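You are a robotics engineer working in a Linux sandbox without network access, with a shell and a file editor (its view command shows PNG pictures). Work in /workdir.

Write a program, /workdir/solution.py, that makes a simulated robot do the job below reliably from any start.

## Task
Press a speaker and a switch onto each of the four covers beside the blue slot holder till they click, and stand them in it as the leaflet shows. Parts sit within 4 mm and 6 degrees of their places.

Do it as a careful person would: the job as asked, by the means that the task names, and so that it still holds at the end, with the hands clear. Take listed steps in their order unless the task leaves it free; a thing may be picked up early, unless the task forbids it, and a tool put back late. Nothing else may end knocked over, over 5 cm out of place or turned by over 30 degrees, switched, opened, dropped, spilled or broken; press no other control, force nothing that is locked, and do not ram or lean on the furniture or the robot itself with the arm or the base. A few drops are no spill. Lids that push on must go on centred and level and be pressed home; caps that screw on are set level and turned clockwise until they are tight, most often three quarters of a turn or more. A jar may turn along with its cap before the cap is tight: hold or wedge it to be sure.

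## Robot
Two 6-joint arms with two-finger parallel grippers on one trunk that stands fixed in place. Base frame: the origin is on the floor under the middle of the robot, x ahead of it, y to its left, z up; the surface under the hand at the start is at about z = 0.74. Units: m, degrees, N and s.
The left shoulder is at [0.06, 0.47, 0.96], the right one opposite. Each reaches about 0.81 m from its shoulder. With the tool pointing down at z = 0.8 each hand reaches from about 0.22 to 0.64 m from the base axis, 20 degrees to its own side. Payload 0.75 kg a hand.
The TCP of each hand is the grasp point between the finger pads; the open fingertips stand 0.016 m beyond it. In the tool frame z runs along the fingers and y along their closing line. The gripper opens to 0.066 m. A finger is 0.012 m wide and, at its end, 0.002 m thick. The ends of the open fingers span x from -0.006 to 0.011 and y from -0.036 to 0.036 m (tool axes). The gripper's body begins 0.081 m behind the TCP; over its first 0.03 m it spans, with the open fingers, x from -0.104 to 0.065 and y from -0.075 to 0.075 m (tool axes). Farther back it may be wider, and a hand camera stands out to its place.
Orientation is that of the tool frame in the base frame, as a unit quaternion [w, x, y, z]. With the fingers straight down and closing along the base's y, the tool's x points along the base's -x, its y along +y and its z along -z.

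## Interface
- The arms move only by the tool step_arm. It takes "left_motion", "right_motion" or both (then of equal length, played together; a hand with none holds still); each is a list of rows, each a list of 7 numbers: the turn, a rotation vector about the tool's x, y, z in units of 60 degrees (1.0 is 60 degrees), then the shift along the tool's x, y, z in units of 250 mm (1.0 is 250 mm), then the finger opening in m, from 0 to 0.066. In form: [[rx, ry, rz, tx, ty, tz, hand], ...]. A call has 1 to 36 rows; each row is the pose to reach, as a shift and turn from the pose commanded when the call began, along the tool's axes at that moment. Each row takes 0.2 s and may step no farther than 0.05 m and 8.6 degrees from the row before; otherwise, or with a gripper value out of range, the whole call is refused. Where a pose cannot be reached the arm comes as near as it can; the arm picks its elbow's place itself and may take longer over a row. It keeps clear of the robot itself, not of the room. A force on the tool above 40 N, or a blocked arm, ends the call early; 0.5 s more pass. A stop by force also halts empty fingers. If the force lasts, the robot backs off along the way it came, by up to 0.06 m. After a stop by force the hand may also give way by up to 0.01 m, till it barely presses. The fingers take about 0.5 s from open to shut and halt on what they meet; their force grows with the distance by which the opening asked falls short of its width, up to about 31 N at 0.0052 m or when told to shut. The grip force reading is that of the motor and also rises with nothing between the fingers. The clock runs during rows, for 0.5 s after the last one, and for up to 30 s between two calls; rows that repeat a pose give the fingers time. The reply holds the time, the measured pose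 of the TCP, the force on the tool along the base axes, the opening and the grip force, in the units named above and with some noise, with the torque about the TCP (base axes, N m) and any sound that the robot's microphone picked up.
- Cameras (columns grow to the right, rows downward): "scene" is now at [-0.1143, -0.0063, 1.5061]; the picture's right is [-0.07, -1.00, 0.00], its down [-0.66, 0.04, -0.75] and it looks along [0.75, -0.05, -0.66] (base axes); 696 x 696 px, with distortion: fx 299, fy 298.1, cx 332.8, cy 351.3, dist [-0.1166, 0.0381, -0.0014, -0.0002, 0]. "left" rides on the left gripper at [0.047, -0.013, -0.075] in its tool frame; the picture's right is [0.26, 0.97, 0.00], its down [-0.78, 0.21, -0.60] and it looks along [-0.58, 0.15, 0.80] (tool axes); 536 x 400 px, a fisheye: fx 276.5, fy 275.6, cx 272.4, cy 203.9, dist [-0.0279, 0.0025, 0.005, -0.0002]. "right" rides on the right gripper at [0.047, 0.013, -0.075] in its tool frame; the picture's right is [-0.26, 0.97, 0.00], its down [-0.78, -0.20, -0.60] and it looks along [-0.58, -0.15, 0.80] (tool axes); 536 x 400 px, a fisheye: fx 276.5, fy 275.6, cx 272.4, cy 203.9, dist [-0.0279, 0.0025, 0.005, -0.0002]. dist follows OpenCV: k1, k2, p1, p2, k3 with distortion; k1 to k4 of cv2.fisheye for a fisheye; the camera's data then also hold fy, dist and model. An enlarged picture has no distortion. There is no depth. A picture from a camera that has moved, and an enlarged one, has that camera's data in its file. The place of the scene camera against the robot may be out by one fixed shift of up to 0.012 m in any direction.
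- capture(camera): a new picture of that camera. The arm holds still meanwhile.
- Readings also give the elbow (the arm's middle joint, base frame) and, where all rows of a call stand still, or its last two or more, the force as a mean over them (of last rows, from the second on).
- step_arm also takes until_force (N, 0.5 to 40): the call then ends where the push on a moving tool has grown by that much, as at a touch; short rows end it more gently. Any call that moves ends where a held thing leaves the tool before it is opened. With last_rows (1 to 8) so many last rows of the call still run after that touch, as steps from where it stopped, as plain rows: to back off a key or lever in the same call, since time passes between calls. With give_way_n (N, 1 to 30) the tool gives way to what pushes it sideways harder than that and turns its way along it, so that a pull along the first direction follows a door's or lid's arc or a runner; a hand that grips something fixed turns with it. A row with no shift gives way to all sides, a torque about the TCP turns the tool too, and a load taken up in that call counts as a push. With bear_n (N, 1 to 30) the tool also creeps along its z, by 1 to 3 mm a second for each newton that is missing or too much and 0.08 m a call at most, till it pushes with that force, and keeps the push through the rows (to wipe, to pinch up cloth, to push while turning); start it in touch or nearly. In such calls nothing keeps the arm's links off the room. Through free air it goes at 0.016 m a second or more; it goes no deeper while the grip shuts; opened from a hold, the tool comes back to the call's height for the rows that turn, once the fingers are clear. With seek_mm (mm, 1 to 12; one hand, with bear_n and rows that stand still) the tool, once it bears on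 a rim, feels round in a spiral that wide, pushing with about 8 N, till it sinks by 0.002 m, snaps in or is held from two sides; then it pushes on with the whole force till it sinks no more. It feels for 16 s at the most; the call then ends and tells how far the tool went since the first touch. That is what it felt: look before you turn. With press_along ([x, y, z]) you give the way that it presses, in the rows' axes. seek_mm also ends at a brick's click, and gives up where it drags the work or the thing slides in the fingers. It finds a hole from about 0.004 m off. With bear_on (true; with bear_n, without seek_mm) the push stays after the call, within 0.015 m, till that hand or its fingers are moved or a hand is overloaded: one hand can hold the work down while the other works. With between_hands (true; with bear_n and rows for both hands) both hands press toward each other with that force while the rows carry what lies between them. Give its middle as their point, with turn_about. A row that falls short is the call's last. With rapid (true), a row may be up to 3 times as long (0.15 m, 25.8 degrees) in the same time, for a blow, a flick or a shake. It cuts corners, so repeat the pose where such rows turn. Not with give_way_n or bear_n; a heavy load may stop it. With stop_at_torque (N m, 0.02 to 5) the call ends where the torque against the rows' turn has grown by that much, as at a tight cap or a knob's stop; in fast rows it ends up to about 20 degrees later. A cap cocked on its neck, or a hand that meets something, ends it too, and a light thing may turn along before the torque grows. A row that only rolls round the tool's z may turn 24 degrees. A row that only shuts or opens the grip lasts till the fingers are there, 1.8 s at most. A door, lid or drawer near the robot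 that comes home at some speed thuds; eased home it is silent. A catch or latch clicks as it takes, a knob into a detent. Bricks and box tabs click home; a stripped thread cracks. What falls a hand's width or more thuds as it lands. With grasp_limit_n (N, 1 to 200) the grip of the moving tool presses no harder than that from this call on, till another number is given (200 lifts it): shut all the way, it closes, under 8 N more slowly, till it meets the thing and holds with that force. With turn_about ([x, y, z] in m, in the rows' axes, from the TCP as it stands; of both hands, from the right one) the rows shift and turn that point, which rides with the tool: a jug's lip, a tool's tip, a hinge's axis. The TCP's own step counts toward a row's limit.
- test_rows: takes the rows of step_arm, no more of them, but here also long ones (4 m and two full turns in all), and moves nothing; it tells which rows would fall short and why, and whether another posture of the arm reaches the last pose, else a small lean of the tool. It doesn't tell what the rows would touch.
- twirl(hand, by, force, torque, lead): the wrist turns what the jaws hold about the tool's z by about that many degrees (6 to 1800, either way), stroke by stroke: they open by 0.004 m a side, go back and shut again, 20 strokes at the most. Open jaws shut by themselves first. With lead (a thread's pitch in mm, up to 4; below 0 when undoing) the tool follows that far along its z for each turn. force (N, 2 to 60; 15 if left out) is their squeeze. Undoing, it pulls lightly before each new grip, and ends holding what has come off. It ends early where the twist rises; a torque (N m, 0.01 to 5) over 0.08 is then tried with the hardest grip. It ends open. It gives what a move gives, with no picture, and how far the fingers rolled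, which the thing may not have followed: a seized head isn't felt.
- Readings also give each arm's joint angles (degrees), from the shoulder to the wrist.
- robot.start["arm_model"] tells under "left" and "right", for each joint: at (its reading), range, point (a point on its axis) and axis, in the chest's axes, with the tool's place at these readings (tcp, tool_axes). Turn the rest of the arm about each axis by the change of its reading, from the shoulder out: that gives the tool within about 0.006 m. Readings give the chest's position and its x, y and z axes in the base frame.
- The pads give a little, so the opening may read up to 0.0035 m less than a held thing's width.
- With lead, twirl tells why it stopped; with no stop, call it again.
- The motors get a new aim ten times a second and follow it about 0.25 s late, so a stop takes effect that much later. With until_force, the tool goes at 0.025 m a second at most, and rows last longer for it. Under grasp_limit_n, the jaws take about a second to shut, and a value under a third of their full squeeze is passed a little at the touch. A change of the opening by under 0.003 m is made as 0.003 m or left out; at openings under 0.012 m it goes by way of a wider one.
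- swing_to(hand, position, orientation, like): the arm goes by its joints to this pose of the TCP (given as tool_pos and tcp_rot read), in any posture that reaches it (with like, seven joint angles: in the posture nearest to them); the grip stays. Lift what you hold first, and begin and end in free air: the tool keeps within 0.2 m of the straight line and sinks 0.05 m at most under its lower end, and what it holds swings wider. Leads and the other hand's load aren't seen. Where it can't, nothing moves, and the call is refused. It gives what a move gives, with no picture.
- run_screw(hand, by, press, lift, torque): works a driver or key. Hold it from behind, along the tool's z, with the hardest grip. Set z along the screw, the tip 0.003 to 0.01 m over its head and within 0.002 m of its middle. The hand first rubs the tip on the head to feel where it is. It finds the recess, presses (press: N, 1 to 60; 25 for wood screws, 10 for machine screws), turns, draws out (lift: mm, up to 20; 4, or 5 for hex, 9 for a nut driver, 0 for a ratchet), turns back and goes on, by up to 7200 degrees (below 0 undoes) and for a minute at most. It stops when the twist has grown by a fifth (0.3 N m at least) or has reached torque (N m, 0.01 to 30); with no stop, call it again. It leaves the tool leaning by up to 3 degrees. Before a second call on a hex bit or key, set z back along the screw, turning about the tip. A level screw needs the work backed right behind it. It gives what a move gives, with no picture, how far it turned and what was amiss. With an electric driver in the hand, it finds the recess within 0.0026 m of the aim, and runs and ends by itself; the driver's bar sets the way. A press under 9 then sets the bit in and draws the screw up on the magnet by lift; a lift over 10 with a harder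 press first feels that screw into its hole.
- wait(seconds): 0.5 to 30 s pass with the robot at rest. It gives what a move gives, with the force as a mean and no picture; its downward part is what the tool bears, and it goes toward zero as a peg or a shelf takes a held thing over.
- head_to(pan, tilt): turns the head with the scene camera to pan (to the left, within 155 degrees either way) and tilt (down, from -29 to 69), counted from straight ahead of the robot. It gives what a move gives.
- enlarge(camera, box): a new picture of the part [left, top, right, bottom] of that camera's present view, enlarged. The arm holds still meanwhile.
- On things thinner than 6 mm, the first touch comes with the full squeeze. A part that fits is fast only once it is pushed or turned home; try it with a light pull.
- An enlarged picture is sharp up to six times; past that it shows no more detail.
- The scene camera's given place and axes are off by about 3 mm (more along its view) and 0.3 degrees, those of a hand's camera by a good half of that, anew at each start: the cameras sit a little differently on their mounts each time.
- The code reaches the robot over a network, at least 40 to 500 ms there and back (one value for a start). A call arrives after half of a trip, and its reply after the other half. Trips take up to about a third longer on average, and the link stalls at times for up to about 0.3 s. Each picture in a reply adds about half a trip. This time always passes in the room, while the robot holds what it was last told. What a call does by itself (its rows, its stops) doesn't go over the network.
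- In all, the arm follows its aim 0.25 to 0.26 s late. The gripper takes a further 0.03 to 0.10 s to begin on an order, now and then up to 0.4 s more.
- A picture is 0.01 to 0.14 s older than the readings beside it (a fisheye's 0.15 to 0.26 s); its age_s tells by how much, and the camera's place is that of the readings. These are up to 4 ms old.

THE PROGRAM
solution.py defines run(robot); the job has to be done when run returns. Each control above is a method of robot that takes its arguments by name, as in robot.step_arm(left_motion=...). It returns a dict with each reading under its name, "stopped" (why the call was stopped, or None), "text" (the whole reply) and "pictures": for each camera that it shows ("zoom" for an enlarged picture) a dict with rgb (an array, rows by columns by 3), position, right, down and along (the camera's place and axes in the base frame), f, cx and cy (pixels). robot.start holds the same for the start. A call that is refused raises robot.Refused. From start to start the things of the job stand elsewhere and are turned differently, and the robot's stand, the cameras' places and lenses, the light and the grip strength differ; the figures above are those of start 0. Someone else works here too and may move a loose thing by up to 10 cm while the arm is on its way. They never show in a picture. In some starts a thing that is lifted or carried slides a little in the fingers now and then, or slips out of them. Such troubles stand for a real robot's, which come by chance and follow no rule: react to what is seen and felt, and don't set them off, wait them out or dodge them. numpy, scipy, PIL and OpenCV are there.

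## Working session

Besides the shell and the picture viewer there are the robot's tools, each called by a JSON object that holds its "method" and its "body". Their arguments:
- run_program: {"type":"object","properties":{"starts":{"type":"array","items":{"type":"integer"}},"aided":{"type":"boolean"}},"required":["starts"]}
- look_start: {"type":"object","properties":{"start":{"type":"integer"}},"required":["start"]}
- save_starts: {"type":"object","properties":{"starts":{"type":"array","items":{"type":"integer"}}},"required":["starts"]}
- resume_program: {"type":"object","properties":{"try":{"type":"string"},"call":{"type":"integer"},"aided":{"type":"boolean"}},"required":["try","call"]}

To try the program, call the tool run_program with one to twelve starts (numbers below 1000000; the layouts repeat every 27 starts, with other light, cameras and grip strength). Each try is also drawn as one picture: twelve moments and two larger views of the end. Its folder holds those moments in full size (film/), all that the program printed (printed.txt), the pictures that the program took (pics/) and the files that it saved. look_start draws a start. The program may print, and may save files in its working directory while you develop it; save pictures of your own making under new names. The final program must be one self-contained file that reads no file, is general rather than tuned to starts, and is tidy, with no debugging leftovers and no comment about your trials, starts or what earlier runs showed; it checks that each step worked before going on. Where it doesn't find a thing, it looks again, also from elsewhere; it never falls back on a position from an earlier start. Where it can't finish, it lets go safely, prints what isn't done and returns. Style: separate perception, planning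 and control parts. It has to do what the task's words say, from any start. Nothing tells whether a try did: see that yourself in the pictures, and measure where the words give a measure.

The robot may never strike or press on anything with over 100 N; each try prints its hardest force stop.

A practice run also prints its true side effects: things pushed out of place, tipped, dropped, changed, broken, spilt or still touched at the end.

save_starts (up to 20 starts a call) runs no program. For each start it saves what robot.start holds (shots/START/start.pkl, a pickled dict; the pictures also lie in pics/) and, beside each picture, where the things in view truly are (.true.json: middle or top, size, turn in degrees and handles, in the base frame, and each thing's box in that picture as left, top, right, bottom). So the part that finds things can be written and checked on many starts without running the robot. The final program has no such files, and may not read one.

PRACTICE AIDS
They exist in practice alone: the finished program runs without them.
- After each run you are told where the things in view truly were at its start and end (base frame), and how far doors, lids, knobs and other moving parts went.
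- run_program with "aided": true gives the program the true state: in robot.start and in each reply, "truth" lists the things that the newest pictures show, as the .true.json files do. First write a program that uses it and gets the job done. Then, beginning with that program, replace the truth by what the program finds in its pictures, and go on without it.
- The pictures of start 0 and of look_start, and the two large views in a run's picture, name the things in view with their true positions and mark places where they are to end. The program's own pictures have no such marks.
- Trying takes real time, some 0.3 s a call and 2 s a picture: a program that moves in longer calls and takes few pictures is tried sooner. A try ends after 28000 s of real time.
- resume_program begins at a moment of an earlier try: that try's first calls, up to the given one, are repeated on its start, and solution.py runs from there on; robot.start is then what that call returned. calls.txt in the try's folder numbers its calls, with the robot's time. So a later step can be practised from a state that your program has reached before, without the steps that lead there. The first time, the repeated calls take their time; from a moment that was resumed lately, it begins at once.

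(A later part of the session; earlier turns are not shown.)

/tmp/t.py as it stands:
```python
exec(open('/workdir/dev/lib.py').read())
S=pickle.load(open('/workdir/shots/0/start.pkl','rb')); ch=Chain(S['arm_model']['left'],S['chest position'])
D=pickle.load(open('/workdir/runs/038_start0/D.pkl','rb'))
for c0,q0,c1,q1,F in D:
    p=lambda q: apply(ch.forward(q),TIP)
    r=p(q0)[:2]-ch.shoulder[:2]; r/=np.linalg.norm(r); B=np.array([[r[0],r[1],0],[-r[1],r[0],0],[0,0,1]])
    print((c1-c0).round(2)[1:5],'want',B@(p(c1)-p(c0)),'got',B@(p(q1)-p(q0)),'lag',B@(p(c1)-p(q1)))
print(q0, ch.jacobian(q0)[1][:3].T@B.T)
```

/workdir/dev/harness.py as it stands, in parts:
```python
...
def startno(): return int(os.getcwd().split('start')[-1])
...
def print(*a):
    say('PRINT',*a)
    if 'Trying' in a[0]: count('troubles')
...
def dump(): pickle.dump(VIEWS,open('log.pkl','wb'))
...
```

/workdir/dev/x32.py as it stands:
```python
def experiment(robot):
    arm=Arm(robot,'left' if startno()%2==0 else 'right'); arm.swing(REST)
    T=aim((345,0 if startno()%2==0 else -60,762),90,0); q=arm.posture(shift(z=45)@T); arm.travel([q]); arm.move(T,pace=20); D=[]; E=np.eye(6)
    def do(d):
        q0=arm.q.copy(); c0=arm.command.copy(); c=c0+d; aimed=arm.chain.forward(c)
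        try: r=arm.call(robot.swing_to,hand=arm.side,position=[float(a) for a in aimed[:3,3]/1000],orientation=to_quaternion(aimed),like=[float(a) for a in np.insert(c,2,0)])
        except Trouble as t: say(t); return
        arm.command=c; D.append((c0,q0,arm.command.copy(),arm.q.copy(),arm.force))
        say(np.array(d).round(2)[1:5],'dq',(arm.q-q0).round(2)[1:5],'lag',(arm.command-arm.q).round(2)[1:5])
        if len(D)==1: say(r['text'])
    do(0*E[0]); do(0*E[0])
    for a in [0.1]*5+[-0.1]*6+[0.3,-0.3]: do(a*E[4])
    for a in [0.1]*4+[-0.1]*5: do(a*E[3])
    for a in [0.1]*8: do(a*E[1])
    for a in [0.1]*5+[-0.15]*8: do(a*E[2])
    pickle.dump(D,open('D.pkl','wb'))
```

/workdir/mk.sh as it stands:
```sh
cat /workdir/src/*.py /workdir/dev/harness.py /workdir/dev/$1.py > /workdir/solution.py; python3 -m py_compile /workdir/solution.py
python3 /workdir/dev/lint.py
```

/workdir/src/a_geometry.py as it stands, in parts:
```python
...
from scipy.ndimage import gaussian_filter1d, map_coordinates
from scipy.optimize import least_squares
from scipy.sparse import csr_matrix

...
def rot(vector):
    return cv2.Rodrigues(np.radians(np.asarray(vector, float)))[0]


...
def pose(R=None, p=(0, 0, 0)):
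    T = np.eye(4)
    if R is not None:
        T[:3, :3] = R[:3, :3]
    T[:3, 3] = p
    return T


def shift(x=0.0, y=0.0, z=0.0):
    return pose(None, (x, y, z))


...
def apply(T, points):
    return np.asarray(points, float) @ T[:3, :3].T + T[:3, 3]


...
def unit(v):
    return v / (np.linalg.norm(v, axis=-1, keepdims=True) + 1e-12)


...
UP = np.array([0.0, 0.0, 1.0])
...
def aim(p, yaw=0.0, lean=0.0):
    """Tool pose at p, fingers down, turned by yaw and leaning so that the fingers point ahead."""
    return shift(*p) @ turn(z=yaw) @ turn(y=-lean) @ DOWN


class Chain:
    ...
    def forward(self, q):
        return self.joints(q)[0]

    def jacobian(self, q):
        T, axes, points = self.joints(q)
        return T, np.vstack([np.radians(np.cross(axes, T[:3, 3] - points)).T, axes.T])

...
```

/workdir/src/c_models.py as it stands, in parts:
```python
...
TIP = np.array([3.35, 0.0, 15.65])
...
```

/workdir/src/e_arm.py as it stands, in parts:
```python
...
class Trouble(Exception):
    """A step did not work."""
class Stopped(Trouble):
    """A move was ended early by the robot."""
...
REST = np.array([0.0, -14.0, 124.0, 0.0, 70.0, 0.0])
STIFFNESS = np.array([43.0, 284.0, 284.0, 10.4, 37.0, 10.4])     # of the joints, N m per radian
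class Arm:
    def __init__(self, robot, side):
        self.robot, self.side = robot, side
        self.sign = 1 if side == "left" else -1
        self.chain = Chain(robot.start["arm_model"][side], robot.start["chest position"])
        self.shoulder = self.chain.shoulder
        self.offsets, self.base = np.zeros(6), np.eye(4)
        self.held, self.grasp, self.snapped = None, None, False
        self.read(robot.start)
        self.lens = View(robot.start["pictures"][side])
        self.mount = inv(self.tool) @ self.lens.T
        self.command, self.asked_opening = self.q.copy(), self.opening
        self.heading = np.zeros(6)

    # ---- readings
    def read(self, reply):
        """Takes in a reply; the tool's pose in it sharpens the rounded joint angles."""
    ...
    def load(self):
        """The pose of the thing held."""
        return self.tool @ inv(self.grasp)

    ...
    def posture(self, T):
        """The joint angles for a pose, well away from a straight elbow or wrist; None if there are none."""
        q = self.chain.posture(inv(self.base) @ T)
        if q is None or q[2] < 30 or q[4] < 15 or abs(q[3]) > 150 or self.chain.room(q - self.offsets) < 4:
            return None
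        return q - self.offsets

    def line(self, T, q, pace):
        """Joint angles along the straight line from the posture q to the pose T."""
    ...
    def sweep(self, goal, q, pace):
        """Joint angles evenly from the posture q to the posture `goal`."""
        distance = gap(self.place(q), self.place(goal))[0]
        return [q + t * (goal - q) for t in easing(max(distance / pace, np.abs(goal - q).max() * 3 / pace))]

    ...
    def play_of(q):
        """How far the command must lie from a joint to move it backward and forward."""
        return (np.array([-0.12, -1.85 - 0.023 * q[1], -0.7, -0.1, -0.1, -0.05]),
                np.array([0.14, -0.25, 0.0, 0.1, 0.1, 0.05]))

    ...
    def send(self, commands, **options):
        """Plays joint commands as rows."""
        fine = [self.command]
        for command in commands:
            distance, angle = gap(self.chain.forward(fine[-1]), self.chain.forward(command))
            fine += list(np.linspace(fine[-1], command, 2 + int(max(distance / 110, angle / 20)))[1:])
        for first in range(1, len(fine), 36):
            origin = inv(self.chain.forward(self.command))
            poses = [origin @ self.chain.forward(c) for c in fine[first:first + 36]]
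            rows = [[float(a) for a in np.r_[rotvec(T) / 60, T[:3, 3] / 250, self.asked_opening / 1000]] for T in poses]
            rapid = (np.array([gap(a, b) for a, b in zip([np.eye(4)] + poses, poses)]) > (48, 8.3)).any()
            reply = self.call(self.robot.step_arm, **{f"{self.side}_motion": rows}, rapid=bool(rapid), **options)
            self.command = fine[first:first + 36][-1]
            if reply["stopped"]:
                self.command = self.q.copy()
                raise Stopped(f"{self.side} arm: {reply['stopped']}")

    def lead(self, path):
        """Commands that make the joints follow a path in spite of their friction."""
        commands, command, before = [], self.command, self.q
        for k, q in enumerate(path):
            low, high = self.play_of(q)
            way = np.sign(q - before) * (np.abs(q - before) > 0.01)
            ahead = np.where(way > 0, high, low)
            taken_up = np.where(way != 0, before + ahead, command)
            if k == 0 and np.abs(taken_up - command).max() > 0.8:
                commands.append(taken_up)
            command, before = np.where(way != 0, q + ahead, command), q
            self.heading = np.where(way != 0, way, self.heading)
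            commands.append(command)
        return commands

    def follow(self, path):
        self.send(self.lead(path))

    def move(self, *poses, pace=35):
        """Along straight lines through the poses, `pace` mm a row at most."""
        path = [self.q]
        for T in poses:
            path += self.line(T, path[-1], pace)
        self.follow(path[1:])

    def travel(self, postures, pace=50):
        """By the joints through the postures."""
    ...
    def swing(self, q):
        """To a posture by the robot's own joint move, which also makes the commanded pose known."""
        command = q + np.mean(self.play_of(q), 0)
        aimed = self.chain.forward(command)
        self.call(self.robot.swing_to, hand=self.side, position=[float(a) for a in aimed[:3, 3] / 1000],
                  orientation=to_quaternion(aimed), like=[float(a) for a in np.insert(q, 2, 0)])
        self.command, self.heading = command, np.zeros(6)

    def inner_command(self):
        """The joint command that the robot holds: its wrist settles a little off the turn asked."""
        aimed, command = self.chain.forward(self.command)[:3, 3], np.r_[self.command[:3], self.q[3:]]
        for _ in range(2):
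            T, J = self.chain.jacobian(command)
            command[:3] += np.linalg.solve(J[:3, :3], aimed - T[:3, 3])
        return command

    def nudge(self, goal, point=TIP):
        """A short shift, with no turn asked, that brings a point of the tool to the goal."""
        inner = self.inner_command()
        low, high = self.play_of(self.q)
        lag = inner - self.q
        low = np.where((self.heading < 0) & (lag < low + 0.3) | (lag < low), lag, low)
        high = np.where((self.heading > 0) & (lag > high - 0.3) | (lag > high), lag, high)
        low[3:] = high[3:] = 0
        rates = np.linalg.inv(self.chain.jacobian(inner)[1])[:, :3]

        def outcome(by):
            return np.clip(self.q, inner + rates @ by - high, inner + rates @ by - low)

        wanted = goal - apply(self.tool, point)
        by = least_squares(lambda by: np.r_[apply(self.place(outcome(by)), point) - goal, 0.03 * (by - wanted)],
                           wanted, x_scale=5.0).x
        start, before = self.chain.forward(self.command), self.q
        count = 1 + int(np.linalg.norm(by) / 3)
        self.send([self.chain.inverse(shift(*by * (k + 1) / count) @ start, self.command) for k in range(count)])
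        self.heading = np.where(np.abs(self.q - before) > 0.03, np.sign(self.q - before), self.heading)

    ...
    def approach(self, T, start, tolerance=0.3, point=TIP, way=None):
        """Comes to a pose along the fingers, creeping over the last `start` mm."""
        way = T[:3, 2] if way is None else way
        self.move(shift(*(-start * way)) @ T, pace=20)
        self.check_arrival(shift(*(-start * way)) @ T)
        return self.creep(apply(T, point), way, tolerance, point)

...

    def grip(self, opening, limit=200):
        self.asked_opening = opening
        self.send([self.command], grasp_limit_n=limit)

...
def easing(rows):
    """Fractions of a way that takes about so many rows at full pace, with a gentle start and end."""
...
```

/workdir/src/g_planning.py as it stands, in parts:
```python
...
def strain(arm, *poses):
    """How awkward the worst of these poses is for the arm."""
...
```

```bash
cd /workdir && sed -i 's/038_start0/039_start0/' /tmp/t.py && python3 /tmp/t.py; head -12 runs/039_start0/log.txt | cut -c1-400
```

```text
[0. 0. 0. 0.] want [0. 0. 0.] got [-0.57 -0.01 -0.74] lag [2.33 0.17 4.01]
[0. 0. 0. 0.] want [0. 0. 0.] got [-0.14 -0.03 -0.29] lag [2.47 0.2  4.3 ]
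[0.  0.  0.  0.1] want [-0.38 -0.   -0.01] got [-0.18 -0.03 -0.19] lag [2.27 0.24 4.48]
[0.  0.  0.  0.1] want [-0.38 -0.   -0.01] got [-0.46  0.04 -1.  ] lag [2.35 0.2  5.47]
[0.  0.  0.  0.1] want [-0.38 -0.   -0.01] got [-0.58  0.18 -0.  ] lag [2.56 0.02 5.47]
[0.  0.  0.  0.1] want [-0.38 -0.   -0.  ] got [-0.33  0.06 -0.2 ] lag [ 2.52 -0.05  5.66]
[0.  0.  0.  0.1] want [-0.38 -0.   -0.  ] got [-0.08  0.06 -0.01] lag [ 2.22 -0.11  5.66]
[ 0.   0.   0.  -0.1] want [0.38 0.   0.  ] got [-0.01 -0.   -0.09] lag [ 2.61 -0.11  5.76]
[ 0.   0.   0.  -0.1] want [0.38 0.   0.  ] got [-0.   -0.03 -0.  ] lag [ 2.98 -0.07  5.77]
[ 0.   0.   0.  -0.1] want [0.38 0.   0.01] got [-0.16 -0.03  0.11] lag [ 3.52 -0.04  5.67]
[ 0.   0.   0.  -0.1] want [0.38 0.   0.01] got [ 0.02  0.   -0.04] lag [ 3.88 -0.04  5.72]
[ 0.   0.   0.  -0.1] want [0.38 0.   0.01] got [ 0.41  0.12 -0.18] lag [ 3.85 -0.16  5.9 ]
[ 0.   0.   0.  -0.1] want [0.38 0.   0.01] got [ 0.14 -0.04 -0.02] lag [ 4.09 -0.12  5.92]
[0.  0.  0.  0.3] want [-1.13 -0.   -0.02] got [0.05 0.08 0.  ] lag [ 2.91 -0.21  5.9 ]
[ 0.   0.   0.  -0.3] want [1.13 0.   0.02] got [0. 0. 0.] lag [ 4.04 -0.21  5.92]
[0.  0.  0.1 0. ] want [ 0.   -0.34  0.  ] got [0.12 0.03 0.01] lag [ 3.92 -0.58  5.91]
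[0.  0.  0.1 0. ] want [ 0.   -0.34  0.  ] got [ 0.01 -0.01  0.  ] lag [ 3.92 -0.91  5.91]
[0.  0.  0.1 0. ] want [ 0.   -0.34  0.  ] got [ 0.08 -0.05  0.1 ] lag [ 3.84 -1.2   5.82]
[0.  0.  0.1 0. ] want [ 0.   -0.34  0.  ] got [ 0.09 -0.13  0.01] lag [ 3.75 -1.41  5.81]
[ 0.   0.  -0.1  0. ] want [-0.    0.34 -0.  ] got [ 0.34 -0.17  0.22] lag [ 3.4  -0.9   5.59]
[ 0.   0.  -0.1  0. ] want [-0.    0.34 -0.  ] got [ 0.04  0.   -0.01] lag [ 3.36 -0.56  5.59]
[ 0.   0.  -0.1  0. ] want [-0.    0.34 -0.  ] got [0.12 0.03 0.01] lag [ 3.23 -0.26  5.58]
[ 0.   0.  -0.1  0. ] want [-0.    0.34 -0.  ] got [0. 0. 0.] lag [3.23 0.08 5.58]
[ 0.   0.  -0.1  0. ] want [-0.    0.34 -0.  ] got [0. 0. 0.] lag [3.23 0.42 5.57]
[0.1 0.  0.  0. ] want [-0.37 -0.   -0.97] got [0. 0. 0.] lag [2.86 0.42 4.61]
[0.1 0.  0.  0. ] want [-0.37 -0.   -0.97] got [ 0.04  0.08 -0.09] lag [2.45 0.34 3.73]
[0.1 0.  0.  0. ] want [-0.37 -0.   -0.97] got [ 0.08 -0.05  0.01] lag [2.   0.38 2.76]
[0.1 0.  0.  0. ] want [-0.37 -0.   -0.96] got [ 0.36  0.16 -0.31] lag [1.27 0.23 2.1 ]
[0.1 0.  0.  0. ] want [-0.38 -0.   -0.96] got [ 0.01  0.06 -0.  ] lag [0.88 0.17 1.14]
[0.1 0.  0.  0. ] want [-0.38 -0.   -0.96] got [-0.01  0.01 -0.  ] lag [0.51 0.16 0.18]
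[0.1 0.  0.  0. ] want [-0.38 -0.   -0.96] got [ 0.08 -0.05  0.01] lag [ 0.05  0.21 -0.79]
[0.1 0.  0.  0. ] want [-0.38 -0.   -0.96] got [ 0.02  0.   -0.04] lag [-0.35  0.21 -1.71]
[0.  0.1 0.  0. ] want [-0.6  -0.   -0.47] got [-0.13  0.17 -0.29] lag [-0.82  0.03 -1.9 ]
[0.  0.1 0.  0. ] want [-0.6  -0.   -0.47] got [ 0.19  0.04 -0.1 ] lag [-1.61 -0.   -2.27]
[0.  0.1 0.  0. ] want [-0.6  -0.   -0.47] got [-0.19 -0.12  0.18] lag [-2.03  0.11 -2.93]
[0.  0.1 0.  0. ] want [-0.6  -0.   -0.47] got [-0.05  0.    0.02] lag [-2.59  0.11 -3.42]
[0.  0.1 0.  0. ] want [-0.61 -0.   -0.47] got [ 0.09  0.08 -0.11] lag [-3.28  0.03 -3.78]
[ 0.   -0.15  0.    0.  ] want [0.91 0.   0.71] got [0. 0. 0.] lag [-2.37  0.03 -3.07]
[ 0.   -0.15  0.    0.  ] want [0.91 0.   0.71] got [-0.17 -0.03  0.11] lag [-1.29  0.06 -2.47]
[ 0.   -0.15  0.    0.  ] want [0.9  0.   0.71] got [0.04 0.11 0.  ] lag [-0.43 -0.05 -1.76]
[ 0.   -0.15  0.    0.  ] want [0.9  0.   0.71] got [ 0.17  0.03 -0.11] lag [ 0.3  -0.08 -0.94]
[ 0.   -0.15  0.    0.  ] want [0.9  0.   0.72] got [0.01 0.01 0.18] lag [ 1.19 -0.08 -0.4 ]
[ 0.   -0.15  0.    0.  ] want [0.9  0.   0.72] got [-0.06 -0.04  0.02] lag [ 2.15 -0.04  0.29]
[ 0.   -0.15  0.    0.  ] want [0.9  0.   0.72] got [0.12 0.06 0.01] lag [ 2.92 -0.1   1.  ]
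[ 0.   -0.15  0.    0.  ] want [0.89 0.   0.72] got [0.28 0.07 0.09] lag [ 3.54 -0.18  1.63]
[ 58.92  54.39  60.89  -0.3   65.   148.89] [[ 0.03 -9.58  0.  ]
 [-3.52 -0.   -9.58]
 [-5.72 -0.01 -4.72]
 [-0.   -3.16 -0.02]
 [-3.49  0.    0.02]
 [-0.   -0.   -0.  ]]
[2 5s]   go left [345.   0. 807.] err [ 0.  -0.1 -1.4] [-0.1  0.1 -0.2] q [ 59.  50.  60.   0.  70. 148.]
[3 7s]   go left [345.   0. 762.] err [-1.1 -0.2 -0.8] [-0.   0.2 -0.2] q [ 59.  54.  61.   0.  65. 149.]
[4 8s] [0. 0. 0. 0.] dq [ 0.06  0.03 -0.    0.04] lag [-0.35 -0.14 -0.26 -0.06]
[4 8s] time: 8.0
left_tool_pos: [0.3436, 0.0003, 0.7605]
left_tcp_rot: [-0.001, -0.706, 0.709, 0.002]
left_ft_force: [0.5, -0.3, 3.0]
left_moment: [0.08, 0.09, 0.02]
left_opening: 0.0659
left_grip_force: 0.1
left_joint angles: [58.8, 54.1, 0.0, 61.1, 0.2, 64.9, 148.5]
left_elbow: [0.2039, 0.232, 1.0881]
```

```bash
cd /workdir && sed -i 's/-60,762)/-60,800)/' dev/x32.py && sh mk.sh x32
```

```text
no attribute part size 1010
no attribute part shape 1011
```

{"method": "run_program", "body": {"starts": [0], "aided": true}}

```text
start 0: the program ran to its end; ended at 43 s after 48 calls; force stops 0; side effects: none; picture: runs/040_start0/film.png
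truly, at the start (base frame, m): bare safe cover middle [0.399, -0.056, 0.749], turned -87.0 degrees; bare safe cover middle [0.402, -0.232, 0.749], turned -159.0 degrees; bare safe cover middle [0.603, -0.055, 0.749], turned -84.0 degrees; bare safe cover middle [0.626, -0.212, 0.749], turned -93.0 degrees; green safe speaker middle [0.4, 0.172, 0.756], turned -90.0 degrees; silver power switch middle [0.307, 0.181, 0.743], turned -80.0 degrees; green safe speaker middle [0.4, 0.136, 0.756], turned -90.0 degrees; silver power switch middle [0.302, 0.112, 0.743], turned 73.0 degrees; green safe speaker middle [0.4, 0.1, 0.756], turned -90.0 degrees; silver power switch middle [0.302, 0.053, 0.743], turned 77.0 degrees; green safe speaker middle [0.4, 0.064, 0.756], turned -90.0 degrees; silver power switch middle [0.358, 0.064, 0.757], turned -90.0 degrees; white parts board middle [0.378, 0.118, 0.747], turned -90.0 degrees; grey tray middle [0.415, 0.305, 0.751], turned -90.0 degrees
truly, at the end (base frame, m): bare safe cover middle [0.399, -0.056, 0.749], turned -87.0 degrees; bare safe cover middle [0.402, -0.232, 0.749], turned -159.0 degrees; bare safe cover middle [0.603, -0.055, 0.749], turned -84.0 degrees; bare safe cover middle [0.626, -0.212, 0.749], turned -93.0 degrees; green safe speaker middle [0.4, 0.172, 0.756], turned -90.0 degrees; silver power switch middle [0.307, 0.181, 0.743], turned -80.0 degrees; green safe speaker middle [0.4, 0.136, 0.756], turned -90.0 degrees; silver power switch middle [0.302, 0.112, 0.743], turned 73.0 degrees; green safe speaker middle [0.4, 0.1, 0.756], turned -90.0 degrees; silver power switch middle [0.302, 0.053, 0.743], turned 77.0 degrees; green safe speaker middle [0.4, 0.064, 0.756], turned -90.0 degrees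; silver power switch middle [0.358, 0.064, 0.757], turned -90.0 degrees; white parts board middle [0.378, 0.118, 0.747], turned -90.0 degrees; grey tray middle [0.415, 0.305, 0.751], turned -90.0 degrees
```

```bash
cd /workdir && sed -i 's/039_start0/040_start0/; s/,B@(p(c1)-p(q1)))/,B@(p(c1)-p(q1)),(c1-q1)[1:5])/' /tmp/t.py && python3 /tmp/t.py | sed 's/  */ /g'
```

```text
[0. 0. 0. 0.] want [0. 0. 0.] got [-0.08 -0.05 -0.48] lag [ 1.26 -0.65 3.6 ] [-0.36 -0.02 -0.2 -0. ]
[0. 0. 0. 0.] want [0. 0. 0.] got [-0.27 -0.06 -0.39] lag [ 1.53 -0.59 3.99] [-0.39 -0.05 -0.18 -0.01]
[0. 0. 0. 0.1] want [-0.38 -0. -0.01] got [-1.34 0.07 -2.06] lag [ 2.5 -0.66 6.05] [-0.4 -0.45 -0.17 0.34]
[0. 0. 0. 0.1] want [-0.38 -0. -0.01] got [-0.23 -0.12 -0.29] lag [ 2.35 -0.54 6.33] [-0.4 -0.52 -0.17 0.47]
[0. 0. 0. 0.1] want [-0.38 -0. -0.01] got [-1.85 0.63 -0.61] lag [ 3.83 -1.17 6.93] [-0.44 -0.55 0.03 0.17]
[0. 0. 0. 0.1] want [-0.38 0. -0. ] got [ 0.07 -0.05 0.12] lag [ 3.37 -1.13 6.81] [-0.47 -0.46 0.03 0.18]
[0. 0. 0. 0.1] want [-0.38 -0. -0. ] got [ 0.07 -0.05 -0.09] lag [ 2.93 -1.08 6.9 ] [-0.49 -0.45 0.03 0.3 ]
[ 0. 0. 0. -0.1] want [0.38 0. 0. ] got [-0.08 -0.08 -0.1 ] lag [ 3.38 -1. 7. ] [-0.5 -0.45 0.04 0.19]
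[ 0. 0. 0. -0.1] want [0.38 0. 0. ] got [-0.03 -0.05 -0.14] lag [ 3.8 -0.95 7.15] [-0.52 -0.43 0.11 0.07]
[ 0. 0. 0. -0.1] want [0.38 0. 0.01] got [-0.3 -0.31 0.1 ] lag [ 4.47 -0.64 7.06] [-0.51 -0.43 0.13 -0.12]
[ 0. 0. 0. -0.1] want [0.38 0. 0.01] got [ 0.11 -0.22 0.01] lag [ 4.74 -0.41 7.05] [-0.52 -0.42 0.03 -0.2 ]
[ 0. 0. 0. -0.1] want [0.38 0. 0.01] got [ 0.04 -0. -0.1 ] lag [ 5.08 -0.41 7.16] [-0.55 -0.37 0.03 -0.34]
[ 0. 0. 0. -0.1] want [0.38 0. 0.01] got [0.12 0.03 0.01] lag [ 5.33 -0.44 7.16] [-0.56 -0.36 0.03 -0.42]
[0. 0. 0. 0.3] want [-1.13 -0. -0.02] got [ 0.07 -0.04 0. ] lag [ 4.13 -0.4 7.13] [-0.56 -0.35 0.05 -0.11]
[ 0. 0. 0. -0.3] want [1.13 0. 0.02] got [ 0.11 0.03 -0.09] lag [ 5.15 -0.43 7.24] [-0.58 -0.33 0.05 -0.39]
[0. 0. 0.1 0. ] want [ 0. -0.35 0. ] got [ 0.27 -0.24 0.07] lag [ 4.87 -0.54 7.17] [-0.62 -0.25 0.13 -0.42]
[0. 0. 0.1 0. ] want [ 0. -0.35 0. ] got [ 0.07 -0.05 -0.09] lag [ 4.81 -0.84 7.26] [-0.63 -0.24 0.23 -0.41]
[0. 0. 0.1 0. ] want [ 0. -0.35 0. ] got [ 0.05 -0.28 0. ] lag [ 4.76 -0.91 7.27] [-0.64 -0.22 0.24 -0.41]
[0. 0. 0.1 0. ] want [ 0. -0.35 0. ] got [ 0.08 -0.16 -0.11] lag [ 4.69 -1.09 7.38] [-0.63 -0.25 0.27 -0.34]
[ 0. 0. -0.1 0. ] want [-0. 0.35 -0. ] got [ 0.1 -0.06 -0.08] lag [ 4.59 -0.69 7.46] [-0.65 -0.25 0.15 -0.32]
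[ 0. 0. -0.1 0. ] want [-0. 0.35 -0. ] got [-0.01 -0. -0.09] lag [ 4.59 -0.34 7.55] [-0.66 -0.25 0.05 -0.31]
[ 0. 0. -0.1 0. ] want [-0. 0.35 -0. ] got [-0.01 -0. -0.09] lag [4.6 0.01 7.64] [-0.67 -0.25 -0.05 -0.31]
[ 0. 0. -0.1 0. ] want [-0. 0.35 -0. ] got [ 0.02 0. -0.04] lag [4.58 0.36 7.68] [-0.68 -0.23 -0.15 -0.32]
[ 0. 0. -0.1 0. ] want [-0. 0.35 -0. ] got [ 0.23 -0.02 -0.08] lag [4.34 0.73 7.76] [-0.73 -0.15 -0.25 -0.33]
[0.1 0. 0. 0. ] want [-0.3 -0. -0.97] got [-0.01 0.01 -0.09] lag [4.05 0.72 6.89] [-0.64 -0.15 -0.26 -0.32]
[0.1 0. 0. 0. ] want [-0.3 -0. -0.97] got [ 0.35 0.02 -0.19] lag [3.39 0.7 6.11] [-0.56 -0.15 -0.26 -0.22]
[0.1 0. 0. 0. ] want [-0.31 -0. -0.97] got [ 0.74 0.17 -0.2 ] lag [2.34 0.53 5.34] [-0.44 -0.23 -0.25 0.08]
[0.1 0. 0. 0. ] want [-0.31 -0. -0.96] got [-0.05 -0.08 -0.1 ] lag [2.08 0.61 4.47] [-0.35 -0.23 -0.25 0.08]
[0.1 0. 0. 0. ] want [-0.31 -0. -0.96] got [-0.09 0.05 -0.19] lag [1.86 0.56 3.7 ] [-0.26 -0.24 -0.25 0.09]
[0.1 0. 0. 0. ] want [-0.31 -0. -0.96] got [-0.11 0.05 -1.11] lag [1.66 0.51 3.85] [-0.21 -0.38 -0.25 0.31]
[0.1 0. 0. 0. ] want [-0.31 -0. -0.96] got [-0.19 0.14 -0.52] lag [1.54 0.37 3.41] [-0.09 -0.53 -0.26 0.46]
[0.1 0. 0. 0. ] want [-0.31 -0. -0.96] got [-2.98 -0.1 -3.5 ] lag [4.2 0.46 5.95] [-0.35 -0.54 -0.26 -0.01]
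[0. 0.1 0. 0. ] want [-0.57 -0. -0.49] got [ 0.13 0.03 -0.13] lag [3.51 0.43 5.58] [-0.38 -0.4 -0.25 -0. ]
[0. 0.1 0. 0. ] want [-0.57 -0. -0.49] got [-0.01 -0. -0.09] lag [2.95 0.42 5.19] [-0.39 -0.3 -0.25 0. ]
[0. 0.1 0. 0. ] want [-0.57 -0. -0.49] got [-0.06 0.08 -0.22] lag [2.44 0.34 4.92] [-0.39 -0.24 -0.28 0.05]
[0. 0.1 0. 0. ] want [-0.57 -0. -0.49] got [-1.2 -0. -2.28] lag [3.06 0.34 6.71] [-0.43 -0.54 -0.28 0.38]
[0. 0.1 0. 0. ] want [-0.57 -0. -0.49] got [-0.22 0.02 -0.3 ] lag [2.71 0.32 6.52] [-0.45 -0.47 -0.28 0.37]
[ 0. -0.15 0. 0. ] want [0.85 0. 0.73] got [-0.11 0.06 -0.2 ] lag [3.68 0.27 7.45] [-0.47 -0.62 -0.26 0.37]
[ 0. -0.15 0. 0. ] want [0.85 0. 0.73] got [-0.63 -0. 0.1 ] lag [5.16 0.28 8.08] [-0.46 -0.76 -0.27 0.18]
[ 0. -0.15 0. 0. ] want [0.85 0. 0.73] got [ 1.4 -0.02 1.17] lag [4.61 0.29 7.64] [-0.61 -0.38 -0.27 -0.13]
[ 0. -0.15 0. 0. ] want [0.85 0. 0.74] got [1.17 0.29 0.31] lag [4.29 0.01 8.07] [-0.62 -0.44 -0.16 0.06]
[ 0. -0.15 0. 0. ] want [0.85 0. 0.74] got [ 0.11 0.03 -0.09] lag [ 5.02 -0.03 8.89] [-0.63 -0.58 -0.16 0.08]
[ 0. -0.15 0. 0. ] want [0.84 0. 0.74] got [ 0.23 -0.02 0.71] lag [ 5.64 -0.01 8.93] [-0.65 -0.54 -0.16 -0.12]
[ 0. -0.15 0. 0. ] want [0.84 0. 0.74] got [0.2 0.34 0.11] lag [ 6.28 -0.35 9.56] [-0.65 -0.67 -0.04 -0.1 ]
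[ 0. -0.15 0. 0. ] want [0.84 0. 0.75] got [2. 0.04 1.71] lag [ 5.12 -0.39 8.6 ] [-0.66 -0.45 -0.02 -0.12]
[ 58.84 51.52 60.49 -0.14 69.18 148.89] [[ 0.03 -9.52 0. ]
 [-3. -0.01 -9.52]
 [-5.45 -0.01 -4.78]
 [ 0. -3.26 -0.01]
 [-3.48 -0. 0.08]
 [-0. -0. 0. ]]
```

```bash
cd /workdir && cat > dev/x33.py <<'E'
def experiment(robot):
    arm=Arm(robot,'left' if startno()%2==0 else 'right'); arm.swing(REST); rng=np.random.default_rng(startno()); D=[]
    for k in range(5):
        while True:
            p=(rng.uniform(290,450),arm.sign*rng.uniform(-70,170),815); T=aim(p,rng.uniform(-180,180),rng.choice([0,0,15]))
            if strain(arm,T,shift(z=45)@T)<4: break
        q=arm.posture(T); arm.travel([arm.posture(shift(z=45)@T)]); tip=apply(T,TIP)
        r=unit((tip-arm.shoulder)*(1,1,0)); t=np.cross(UP,r); B=np.array([r,t,UP])
        for style,(pitch,roll,prof) in enumerate([(0,0,easing(1.2)),(4,4,easing(1.2)),(4,4,np.array([.25,.5,.75,1])),(4,4,np.linspace(0,1,9)[1:]),(-4,4,np.array([.25,.5,.75,1])),(0,0,np.array([.25,.5,.75,1]))]):
            for rep in range(3):
                G=shift(*rng.normal(0,0.7,3))@T; g=arm.posture(G); tip=apply(G,TIP)
                S=shift(*tip+20*UP)@pose(rot(-pitch*t+roll*r))@shift(*-tip)@G; s=arm.posture(S)
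                arm.follow(arm.sweep(s,arm.q,30)); q0=arm.q.copy()
                arm.follow([q0+a*(g-q0) for a in prof]); e=B@(apply(arm.tool,TIP)-tip)
                D.append((k,style,g,q0,arm.q.copy(),arm.command.copy(),e))
    pickle.dump(D,open('D.pkl','wb'))
E
sh mk.sh x33
```

```text
no attribute part size 1010
no attribute part shape 1011
```

{"method": "run_program", "body": {"starts": [0,1], "aided": true}}

```text
start 0: the program ran to its end; ended at 47 s after 26 calls; force stops 0; side effects: none; picture: runs/041_start0/film.png
truly, at the start (base frame, m): bare safe cover middle [0.399, -0.056, 0.749], turned -87.0 degrees; bare safe cover middle [0.402, -0.232, 0.749], turned -159.0 degrees; bare safe cover middle [0.603, -0.055, 0.749], turned -84.0 degrees; bare safe cover middle [0.626, -0.212, 0.749], turned -93.0 degrees; green safe speaker middle [0.4, 0.172, 0.756], turned -90.0 degrees; silver power switch middle [0.307, 0.181, 0.743], turned -80.0 degrees; green safe speaker middle [0.4, 0.136, 0.756], turned -90.0 degrees; silver power switch middle [0.302, 0.112, 0.743], turned 73.0 degrees; green safe speaker middle [0.4, 0.1, 0.756], turned -90.0 degrees; silver power switch middle [0.302, 0.053, 0.743], turned 77.0 degrees; green safe speaker middle [0.4, 0.064, 0.756], turned -90.0 degrees; silver power switch middle [0.358, 0.064, 0.757], turned -90.0 degrees; white parts board middle [0.378, 0.118, 0.747], turned -90.0 degrees; grey tray middle [0.415, 0.305, 0.751], turned -90.0 degrees
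truly, at the end (base frame, m): bare safe cover middle [0.399, -0.056, 0.749], turned -87.0 degrees; bare safe cover middle [0.402, -0.232, 0.749], turned -159.0 degrees; bare safe cover middle [0.603, -0.055, 0.749], turned -84.0 degrees; bare safe cover middle [0.626, -0.212, 0.749], turned -93.0 degrees; green safe speaker middle [0.4, 0.172, 0.756], turned -90.0 degrees; silver power switch middle [0.307, 0.181, 0.743], turned -80.0 degrees; green safe speaker middle [0.4, 0.136, 0.756], turned -90.0 degrees; silver power switch middle [0.302, 0.112, 0.743], turned 73.0 degrees; green safe speaker middle [0.4, 0.1, 0.756], turned -90.0 degrees; silver power switch middle [0.302, 0.053, 0.743], turned 77.0 degrees; green safe speaker middle [0.4, 0.064, 0.756], turned -90.0 degrees; silver power switch middle [0.358, 0.064, 0.757], turned -90.0 degrees; white parts board middle [0.378, 0.118, 0.747], turned -90.0 degrees; grey tray middle [0.415, 0.305, 0.751], turned -90.0 degrees; green test cell middle [0.66, 0.34, 0.765], turned -90.0 degrees; leaflet middle [0.836, -0.048, 0.873], turned -93.0 degrees
                                  ~~^~~~~~~~~~~~~~
TypeError: unsupported operand type(s) for +: 'NoneType' and 'float'

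start 1: the program ran to its end; ended at 354 s after 186 calls; force stops 0; side effects: none; picture: runs/041_start1/film.png
truly, at the start (base frame, m): bare safe cover middle [0.417, -0.116, 0.749], turned -85.0 degrees; bare safe cover middle [0.413, -0.292, 0.749], turned -70.0 degrees; bare safe cover middle [0.599, -0.071, 0.749], turned -10.0 degrees; bare safe cover middle [0.643, -0.284, 0.749], turned -44.0 degrees; green safe speaker middle [0.403, 0.166, 0.756], turned -86.0 degrees; silver power switch middle [0.332, 0.141, 0.747], turned -150.0 degrees; green safe speaker middle [0.406, 0.13, 0.756], turned -86.0 degrees; silver power switch middle [0.297, 0.098, 0.743], turned -163.0 degrees; green safe speaker middle [0.408, 0.094, 0.756], turned -86.0 degrees; silver power switch middle [0.337, -0.014, 0.743], turned -168.0 degrees; green safe speaker middle [0.411, 0.058, 0.756], turned -86.0 degrees; silver power switch middle [0.369, 0.056, 0.757], turned -86.0 degrees; white parts board middle [0.385, 0.111, 0.747], turned -86.0 degrees; grey tray middle [0.415, 0.305, 0.751], turned -90.0 degrees
truly, at the end (base frame, m): bare safe cover middle [0.417, -0.116, 0.749], turned -85.0 degrees; bare safe cover middle [0.413, -0.292, 0.749], turned -70.0 degrees; bare safe cover middle [0.599, -0.071, 0.749], turned -10.0 degrees; bare safe cover middle [0.643, -0.284, 0.749], turned -44.0 degrees; green safe speaker middle [0.403, 0.166, 0.756], turned -86.0 degrees; silver power switch middle [0.332, 0.141, 0.747], turned -150.0 degrees; green safe speaker middle [0.406, 0.13, 0.756], turned -86.0 degrees; silver power switch middle [0.297, 0.098, 0.743], turned -163.0 degrees; green safe speaker middle [0.408, 0.094, 0.756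], turned -86.0 degrees; silver power switch middle [0.337, -0.014, 0.743], turned -168.0 degrees; green safe speaker middle [0.411, 0.058, 0.756], turned -86.0 degrees; silver power switch middle [0.369, 0.056, 0.757], turned -86.0 degrees; white parts board middle [0.385, 0.111, 0.747], turned -86.0 degrees; grey tray middle [0.415, 0.305, 0.751], turned -90.0 degrees
```

```bash
cd /workdir && cat > /tmp/t2.py <<'E'
import pickle,glob,sys,numpy as np
np.set_printoptions(precision=2,suppress=True,linewidth=200)
D=[(n,)+d for n,f in enumerate(sorted(glob.glob('/workdir/runs/%s_start*/D.pkl'%sys.argv[1]))) for d in pickle.load(open(f,'rb'))]
for st in sorted({d[2] for d in D}):
    G={}
    for d in D:
        if d[2]==st: G.setdefault(d[:2],[]).append(d)
    E=np.array([[d[-1] for d in g] for g in G.values()]); L=np.array([[d[6]-d[5] for d in g] for g in G.values()])
    print(st,'mean',E.mean((0,1)),'std',E.std((0,1)),'repeat',np.sqrt(E.var(1,ddof=1).mean(0)),'move',np.mean([d[3]-d[4] for g in G.values() for d in g],0)[1:5],'lag',L.mean((0,1))[:5],L.std((0,1))[:5])
E
python3 /tmp/t2.py 041
```

```text
0 mean [ 0.28 -0.1   0.18] std [0.52 0.62 0.73] repeat [0.46 0.68 0.66] move [ 1.84  0.95  0.16 -2.62] lag [ 0.03 -0.31  0.16  0.1  -0.23] [0.14 0.13 0.19 0.18 0.18]
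1 mean [ 0.35 -0.38 -0.46] std [0.56 0.48 0.5 ] repeat [0.39 0.39 0.36] move [ 4.05 -3.58 -4.99  2.75] lag [ 0.23 -0.32 -0.68 -0.18  0.22] [0.07 0.14 0.2  0.13 0.15]
2 mean [ 0.35 -0.5  -0.25] std [0.58 0.56 0.63] repeat [0.49 0.46 0.57] move [ 4.02 -3.5  -4.94  2.7 ] lag [ 0.23 -0.25 -0.75 -0.16  0.3 ] [0.06 0.13 0.28 0.12 0.26]
3 mean [ 0.5  -0.4  -0.38] std [0.58 0.69 0.57] repeat [0.35 0.55 0.58] move [ 4.06 -3.59 -4.94  2.75] lag [ 0.19 -0.29 -0.7  -0.08  0.28] [0.09 0.1  0.16 0.18 0.15]
4 mean [ 0.45 -0.48  0.9 ] std [0.57 0.53 0.46] repeat [0.45 0.62 0.5 ] move [-1.05  6.02 -3.76 -8.88] lag [ 0.25 -2.3   0.3  -0.2  -0.42] [0.08 1.04 0.22 0.19 0.2 ]
5 mean [0.28 0.07 0.68] std [0.75 0.58 0.69] repeat [0.62 0.44 0.67] move [ 1.82  0.92  0.08 -2.51] lag [ 0.03 -0.23  0.12  0.01 -0.24] [0.15 0.14 0.23 0.22 0.24]
```

```bash
cd /workdir && cat dev/presses.py; python3 dev/presses.py switch 036 | cut -c1-200; grep -h "STOP" runs/036_start*/log.txt | sed 's/^[^S]*STOP//; s/[0-9.]\+/N/g' | sort | uniq -c
```

```text
import sys,glob,re
import numpy as np
for d in sorted(sum((glob.glob('/workdir/runs/%s_start*'%r) for r in sys.argv[2:]),[]),key=lambda d:int(d.split('start')[-1])):
    L=open(d+'/log.txt').read().split('\n'); kind=None
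    for i,l in enumerate(L):
        if 'FIT_PART cover' in l: kind=l.split()[-1]; first=True
        m=re.search(r'\[(\d+) (\d+)s\]\s+press (\w+) (\w+) (.*)',l)
        if m and kind==sys.argv[1]:
            j=i-1
            while 'nudge' not in L[j]: j-=1
            left=re.search(r'left (\[[^\]]*\]) F (.*)',L[j]); t0=int(re.search(r' (\d+)s',L[j]).group(1))
            k=j
            while not re.search(r'fit \d+ (switch|speaker)',L[k]): k-=1
            n=sum('nudge' in x for x in L[k:i])
            q=re.findall(r'q (\[.*\])',' \n'.join(L[k:i]))[-1]
            stop=[x for x in L[j:i] if 'STOP' in x]
            s=re.sub(r'\s+',' ','%s %s %s %s %ds n%d left%s moved%s q%s load%s'%(d.split('t')[-1],m.group(1),m.group(3)[0],m.group(4)[0],int(m.group(2))-t0,n,left.group(1),re.sub(r'(\S+\s+\S+\s+\S+).*',r'\1]',m.group(5).replace('[ ','[')),re.sub(r'\.','',q),L[k].split('off')[-1].split('tilt')[0]))
            print(s)
0 109 l F 18s n4 left[ 1.4 -1. 1.2] moved[-1. -1.1 -2.9] q[ 62 50 70 -16 53 -110] load [-0.1 2.3 2.6 0.4 0.1 0.1] 
0 122 l F 17s n5 left[ 0.3 -0.4 0.7] moved[-1. -1.4 -1.8] q[ 62 49 72 -17 51 -110] load [ 0. 0.4 0.6 0.5 -0.1 0.3] 
0 135 l F 17s n5 left[-0.3 -1.5 -0. ] moved[-2. -0.2 -2.] q[ 62 49 72 -17 52 -107] load [-0. 0. 0.3 0.2 0.3 -0.2] 
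0 145 l F 17s n2 left[ 0.4 -0.2 1.7] moved[-0.6 -0.4 -1.8] q[ 62 49 72 -18 52 -107] load [ 0. 0. 0.1 0.5 -0.1 0.2] 
0 213 l T 5s n3 left[ 0.6 -0.4 0.9] moved[-0.6 -0.5 -3.9] q[ 57 54 59 -1 66 -121] load [-0.2 0.1 -0.5 0.4 1.1 0.2] 
0 325 r F 18s n4 left[-0.4 0.6 0.3] moved[6. -4.7 -5.2] q[57 56 56 -1 67 57] load [-0.3 -0.5 -1.6 -1.7 1.6 -0.1] 
0 334 r T 10s n1 left[-0.3 -0.4 0.9] moved[3.9 -1. -5.5] q[57 56 56 -0 67 57] load [ 0. 0. 1.5 -0.8 -0.8 -0.2] 
0 445 l T 5s n1 left[ 0.1 -0.3 1.1] moved[-2.1 -1. -5.2] q[57 54 60 -2 63 57] load [ 0.2 1.7 0.9 2.9 -0.5 0.6] 
0 566 r T 7s n2 left[-0.2 0.3 0.7] moved[1.4 -1.1 -4.6] q[58 55 57 -2 66 57] load [-0.3 -0.3 -2.2 -0.3 1.4 -0.3] 
1 131 l F 18s n1 left[0.3 0.4 0.5] moved[0. -0.2 -5.2] q[ 57 56 56 -2 69 -121] load [-0.2 2.5 1.6 0.3 0.2 0.2] 
1 142 l T 7s n3 left[-0.5 -0.5 0. ] moved[0.2 0.6 -4.1] q[ 58 55 59 -4 65 -120] load [ 0.1 0.2 1.3 3.2 -0.4 0.1] 
1 251 r T 6s n3 left[-0.6 0.4 -0. ] moved[3.8 -4.8 -5.8] q[57 56 55 -0 68 59] load [-0.4 -0.7 -2.4 -1.1 2.9 -0.1] 
1 376 r F 7s n3 left[-0.5 -0.5 -0.3] moved[4.9 -3.3 -9.4] q[57 55 58 -0 65 58] load [-0.5 -0.5 -2.5 -0.8 4.1 -0.1] 
1 386 r T 7s n2 left[-0. -0.2 -0.5] moved[0.1 -0.3 -3.9] q[55 61 45 4 77 55] load [-0. 0.7 5.8 -6.9 -2.5 -0.6] 
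1 555 r T 12s n3 left[-0.1 -0.3 -0.6] moved[-1.6 0.3 -10.7] q[57 56 55 -1 70 59] load [-0.3 -2.1 -0.9 -1.7 1.3 -0.1] 
2 129 l F 18s n5 left[-1.1 0.8 0.1] moved[-5.1 -3.3 -6.4] q[ 57 57 53 1 73 -121] load [-0.3 0.7 -2. 0.2 3.3 -0. ] 
2 142 l T 3s n5 left[ 1.1 -0.4 0. ] moved[-1.4 -1.4 -3.6] q[ 56 55 56 3 70 -123] load [ 0.1 0.3 3. -1.3 -2.8 0.4] 
2 246 l F 18s n4 left[0.4 0. 0.4] moved[0.9 -1.3 -4.2] q[ 61 49 70 -13 54 -111] load [-0.1 0.6 1.2 -0.3 0. 0.1] 
2 257 l T 6s n3 left[-0.2 -0.2 -0.2] moved[0.1 -0.2 -3.7] q[ 59 48 71 -8 55 -115] load [ 0. 0.2 1.3 -4.3 -0.5 0.1] 
2 367 r T 7s n2 left[ 0.4 -0.4 1.4] moved[2. -2. -2.5] q[57 56 56 1 67 59] load [-0.3 0.3 0.2 -0.2 0.6 -0.2] 
2 487 r T 10s n2 left[-0.3 -0.4 -0.5] moved[3.5 -1.3 -4.1] q[57 56 56 2 68 57] load [-0.3 -0.8 -0.6 -1.3 0.6 -0.1] 
3 113 r F 18s n3 left[ 0. -1.4 -1. ] moved[-5.7 5.4 -5.9] q[ 57 58 51 4 73 -134] load [-0.4 -1.1 -1.4 2.4 0.4 -0.7] 
3 125 r T 8s n4 left[ 0.6 -0.2 0. ] moved[-2.6 2.5 -4.1] q[ 57 57 54 4 70 -133] load [ 0.3 0.3 1.6 -0.9 -0.4 0.4] 
3 237 r F 17s n4 left[ 1.4 -0.5 -0.2] moved[0.2 -2.3 -3.4] q[ 64 57 53 3 72 -27] load [-0.3 0.7 -2.5 -2. 0.5 -0. ] 
3 247 r T 6s n2 left[-0.3 0. -0.2] moved[-0.7 -1.2 -6.7] q[ 64 60 48 1 77 -25] load [ 0. -0.1 2. -2.8 -0. -0.1] 
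4 122 r T 14s n2 left[-0.2 -0.5 0.7] moved[1.5 -0.3 -7.4] q[57 42 83 1 54 71] load [-0.4 0. -1.9 -0.8 2.7 -0.1] 
4 251 r T 5s n4 left[0.7 1.2 0.2] moved[0.7 -1.1 -6.9] q[57 41 84 1 53 70] load [-0.4 -0.2 -2.3 -1.1 2.9 -0.2] 
4 381 r T 5s n2 left[0.5 0.6 0.2] moved[0.5 -0.9 -6.4] q[57 43 81 1 57 72] load [-0.2 -0.1 -0.8 -1.7 1.6 -0.1] 
4 533 r T 7s n2 left[-0.2 0.1 0.5] moved[0.8 -0.7 -6.] q[57 44 79 -1 57 60] load [-0.3 -0.3 -0.4 -0.3 1.2 -0.3] 
5 121 r T 6s n1 left[ 0.2 -0.2 0.9] moved[2.3 -1.7 -5.1] q[55 55 57 2 67 54] load [-0.2 -0.3 1. 1.2 0.7 -0.3] 
5 238 r T 8s n2 left[-0.2 0.3 -0.8] moved[1.6 -2. -5.9] q[55 55 57 4 68 54] load [-0.2 0.1 -1. -0.2 1.5 -0.1] 
5 366 r T 7s n2 left[-0. -0. 0.5] moved[0.9 -1.2 -4.2] q[56 55 56 2 69 54] load [-0.2 -0.2 -0.5 1.5 0.2 -0.3] 
5 483 l F 18s n8 left[-1.3 0.5 -2.4] moved[-2.8 0.4 -4.1] q[ 56 59 48 3 77 -125] load [-0.1 1.3 3.1 -4.4 1.6 0.3] 
6 147 l T 6s n4 left[ 0.7 -1.3 0.2] moved[-1.3 -0.7 -3.9] q[ 62 44 80 -5 56 -124] load [-0. -0.1 2.3 -0.5 -0.8 0.1] 
6 263 r T 8s n3 left[-0.8 -0.6 -0. ] moved[-0.6 -1.5 -7.4] q[ 58 49 69 1 61 145] load [ 0.1 0.4 -2. -1.1 -1.3 -0.1] 
6 379 r T 15s n3 left[-0.3 0.1 0.9] moved[0.4 0.9 -3.5] q[ 59 48 70 -2 59 148] load [-0.1 0.4 0.4 -0.4 1.2 -0.1] 
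6 542 r T 8s n1 left[-0.6 -0.1 1.5] moved[0.7 -1.7 -5.8] q[ 62 55 57 -3 67 -149] load [ 0.2 1. -1.1 0.5 -1.3 -0.1] 
     31  stopped in row N (left hand): it sank and bears again, or is held from two sides; the commanded pose is now the measured one
      3  stopped in row N (left hand): the held thing left the tool; the commanded pose is now the measured one
     21  stopped in row N (right hand): it sank and bears again, or is held from two sides; the commanded pose is now the measured one
```

```bash
cd /workdir && cp -r src src_036 && python3 - <<'E'
import re
p='/workdir/src/e_arm.py'; s=open(p).read()
a=s.index("    def inner_command(self):"); b=s.index("    def grip(self, opening")
s=s[:a]+'''    def approach(self, T, across, along, point=TIP, way=None, tries=4):
        """Comes to a pose along the fingers, and anew while a point of the tool ends farther off than allowed."""
        way, aimed = T[:3, 2] if way is None else way, T
        for attempt in range(tries):
            if attempt:
                self.move(shift(*-12 * way) @ aimed)
            self.move(aimed, pace=17)
            error = apply(self.tool, point) - apply(T, point)
            miss = max(abs(error @ way) / along, np.linalg.norm(np.cross(error, way)) / across)
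            if miss < 1 + 0.15 * attempt:
                return
            if np.linalg.norm(error) > 5:
                break
            aimed = shift(*-np.clip(error / 3, -0.5, 0.5)) @ aimed
        if np.linalg.norm(error) > max(across, along) + 1.5:
            raise Trouble(f"the {self.side} hand is held up short of {T[:3, 3].round()}")

    def push(self, force):
        """What must be added to the command for the soft joints to bear down with that force."""
        return np.degrees(np.degrees(-force * self.chain.jacobian(self.q)[1][2]) / 1000 / STIFFNESS)

    def drag(self, T, force):
        """Along a straight line to the pose, bearing down with that force."""
        self.send([command + self.push(force) for command in self.lead([self.q] + self.line(T, self.q, 10))])

    def press(self, force):
        """Presses straight down on what the hand touches, and eases off; tells whether something snapped."""
        low, high = self.play_of(self.q)
        touching = self.q + np.r_[0, high[1], (low[2] + high[2]) / 2, 0, 0, 0]
        self.snapped = False
        self.send([touching + self.push(force * share) for share in (0.1, 0.2, 0.4, 0.7, 1, 1, 1)])
        self.send([self.q + np.mean(self.play_of(self.q), 0)])
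        return self.snapped

    def press_home(self, force, width):
        """Presses down while feeling round for the seat, `width` mm at most; tells whether something snapped."""
        along = [float(a) for a in -self.chain.forward(self.command)[2, :3]]
        self.snapped = False
        with contextlib.suppress(Stopped):
            self.send([self.command] * 3, bear_n=force, seek_mm=width, press_along=along)
        self.command = self.q.copy()
        return self.snapped

'''+s[b:]
s=s.replace("        self.heading = np.zeros(6)\n","").replace("            self.heading = np.where(way != 0, way, self.heading)\n","").replace("self.command, self.heading = command, np.zeros(6)","self.command = command")
s=s.replace('''                raise Stopped(f"{self.side} arm: {reply['stopped']}")
''','''                raise Stopped(f"{self.side} arm: {reply['stopped']}")
            if any("out of reach" in remark for remark in reply):
                self.swing(self.q)
''')
s=s.replace("from scipy.optimize import least_squares\n","")
open(p,'w').write(s)
p='/workdir/src/a_geometry.py'; s=open(p).read(); s=s.replace("from scipy.optimize import least_squares\n","") if 'least_squares' not in open('/workdir/src/f_calibration.py').read() else s; open(p,'w').write(s)
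E
grep -n "approach\|creep\|press_home" src/h_task.py; grep -h SHORT runs/036_start*/log.txt | cut -c1-300; grep -c least_squares src/*.py
```

```text
114:        arm.approach(T @ arm.grasp, 5, 0.8, inv(arm.grasp)[:3, 3], -UP)
151:        arm.approach(cover.T @ grasp.T, 4, 0.8, way=-UP)
166:        arm.approach(shift(z=-2) @ cover.T @ touch, 7, 0.7, way=-UP)
227:        arm.creep(apply(stand, COVER_FOOT - (0, 3, 0)), -up, 1.0, foot)
248:            arm.approach(cover.T @ grasp.T, 5, 0.8)
252:            arm.creep(apply(T, TIP), -up, 0.6)
311:        arm.approach(part.T @ grasp.T, 5, 0.5)
384:            arm.approach(shift(z=4.5) @ T, 5, 0.4, inv(arm.grasp)[:3, 3], -UP)
385:            if arm.press_home(20, 3):
[48 81s] SHORT [('left hand out of reach, approached as far as the arm can', "row 4 (row 4: the arm would meet the robot's body; short by 0.004 m and 0.0 degrees)")]
[153 263s] SHORT [('left hand out of reach, approached as far as the arm can', "row 6 (row 6: the arm would meet the robot's body; short by 0.003 m and 0.0 degrees)")]
src/a_geometry.py:0
src/b_vision.py:0
src/c_models.py:0
src/d_finding.py:0
src/d_scene.py:0
src/e_arm.py:0
src/f_calibration.py:0
src/g_planning.py:0
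src/h_task.py:0
```

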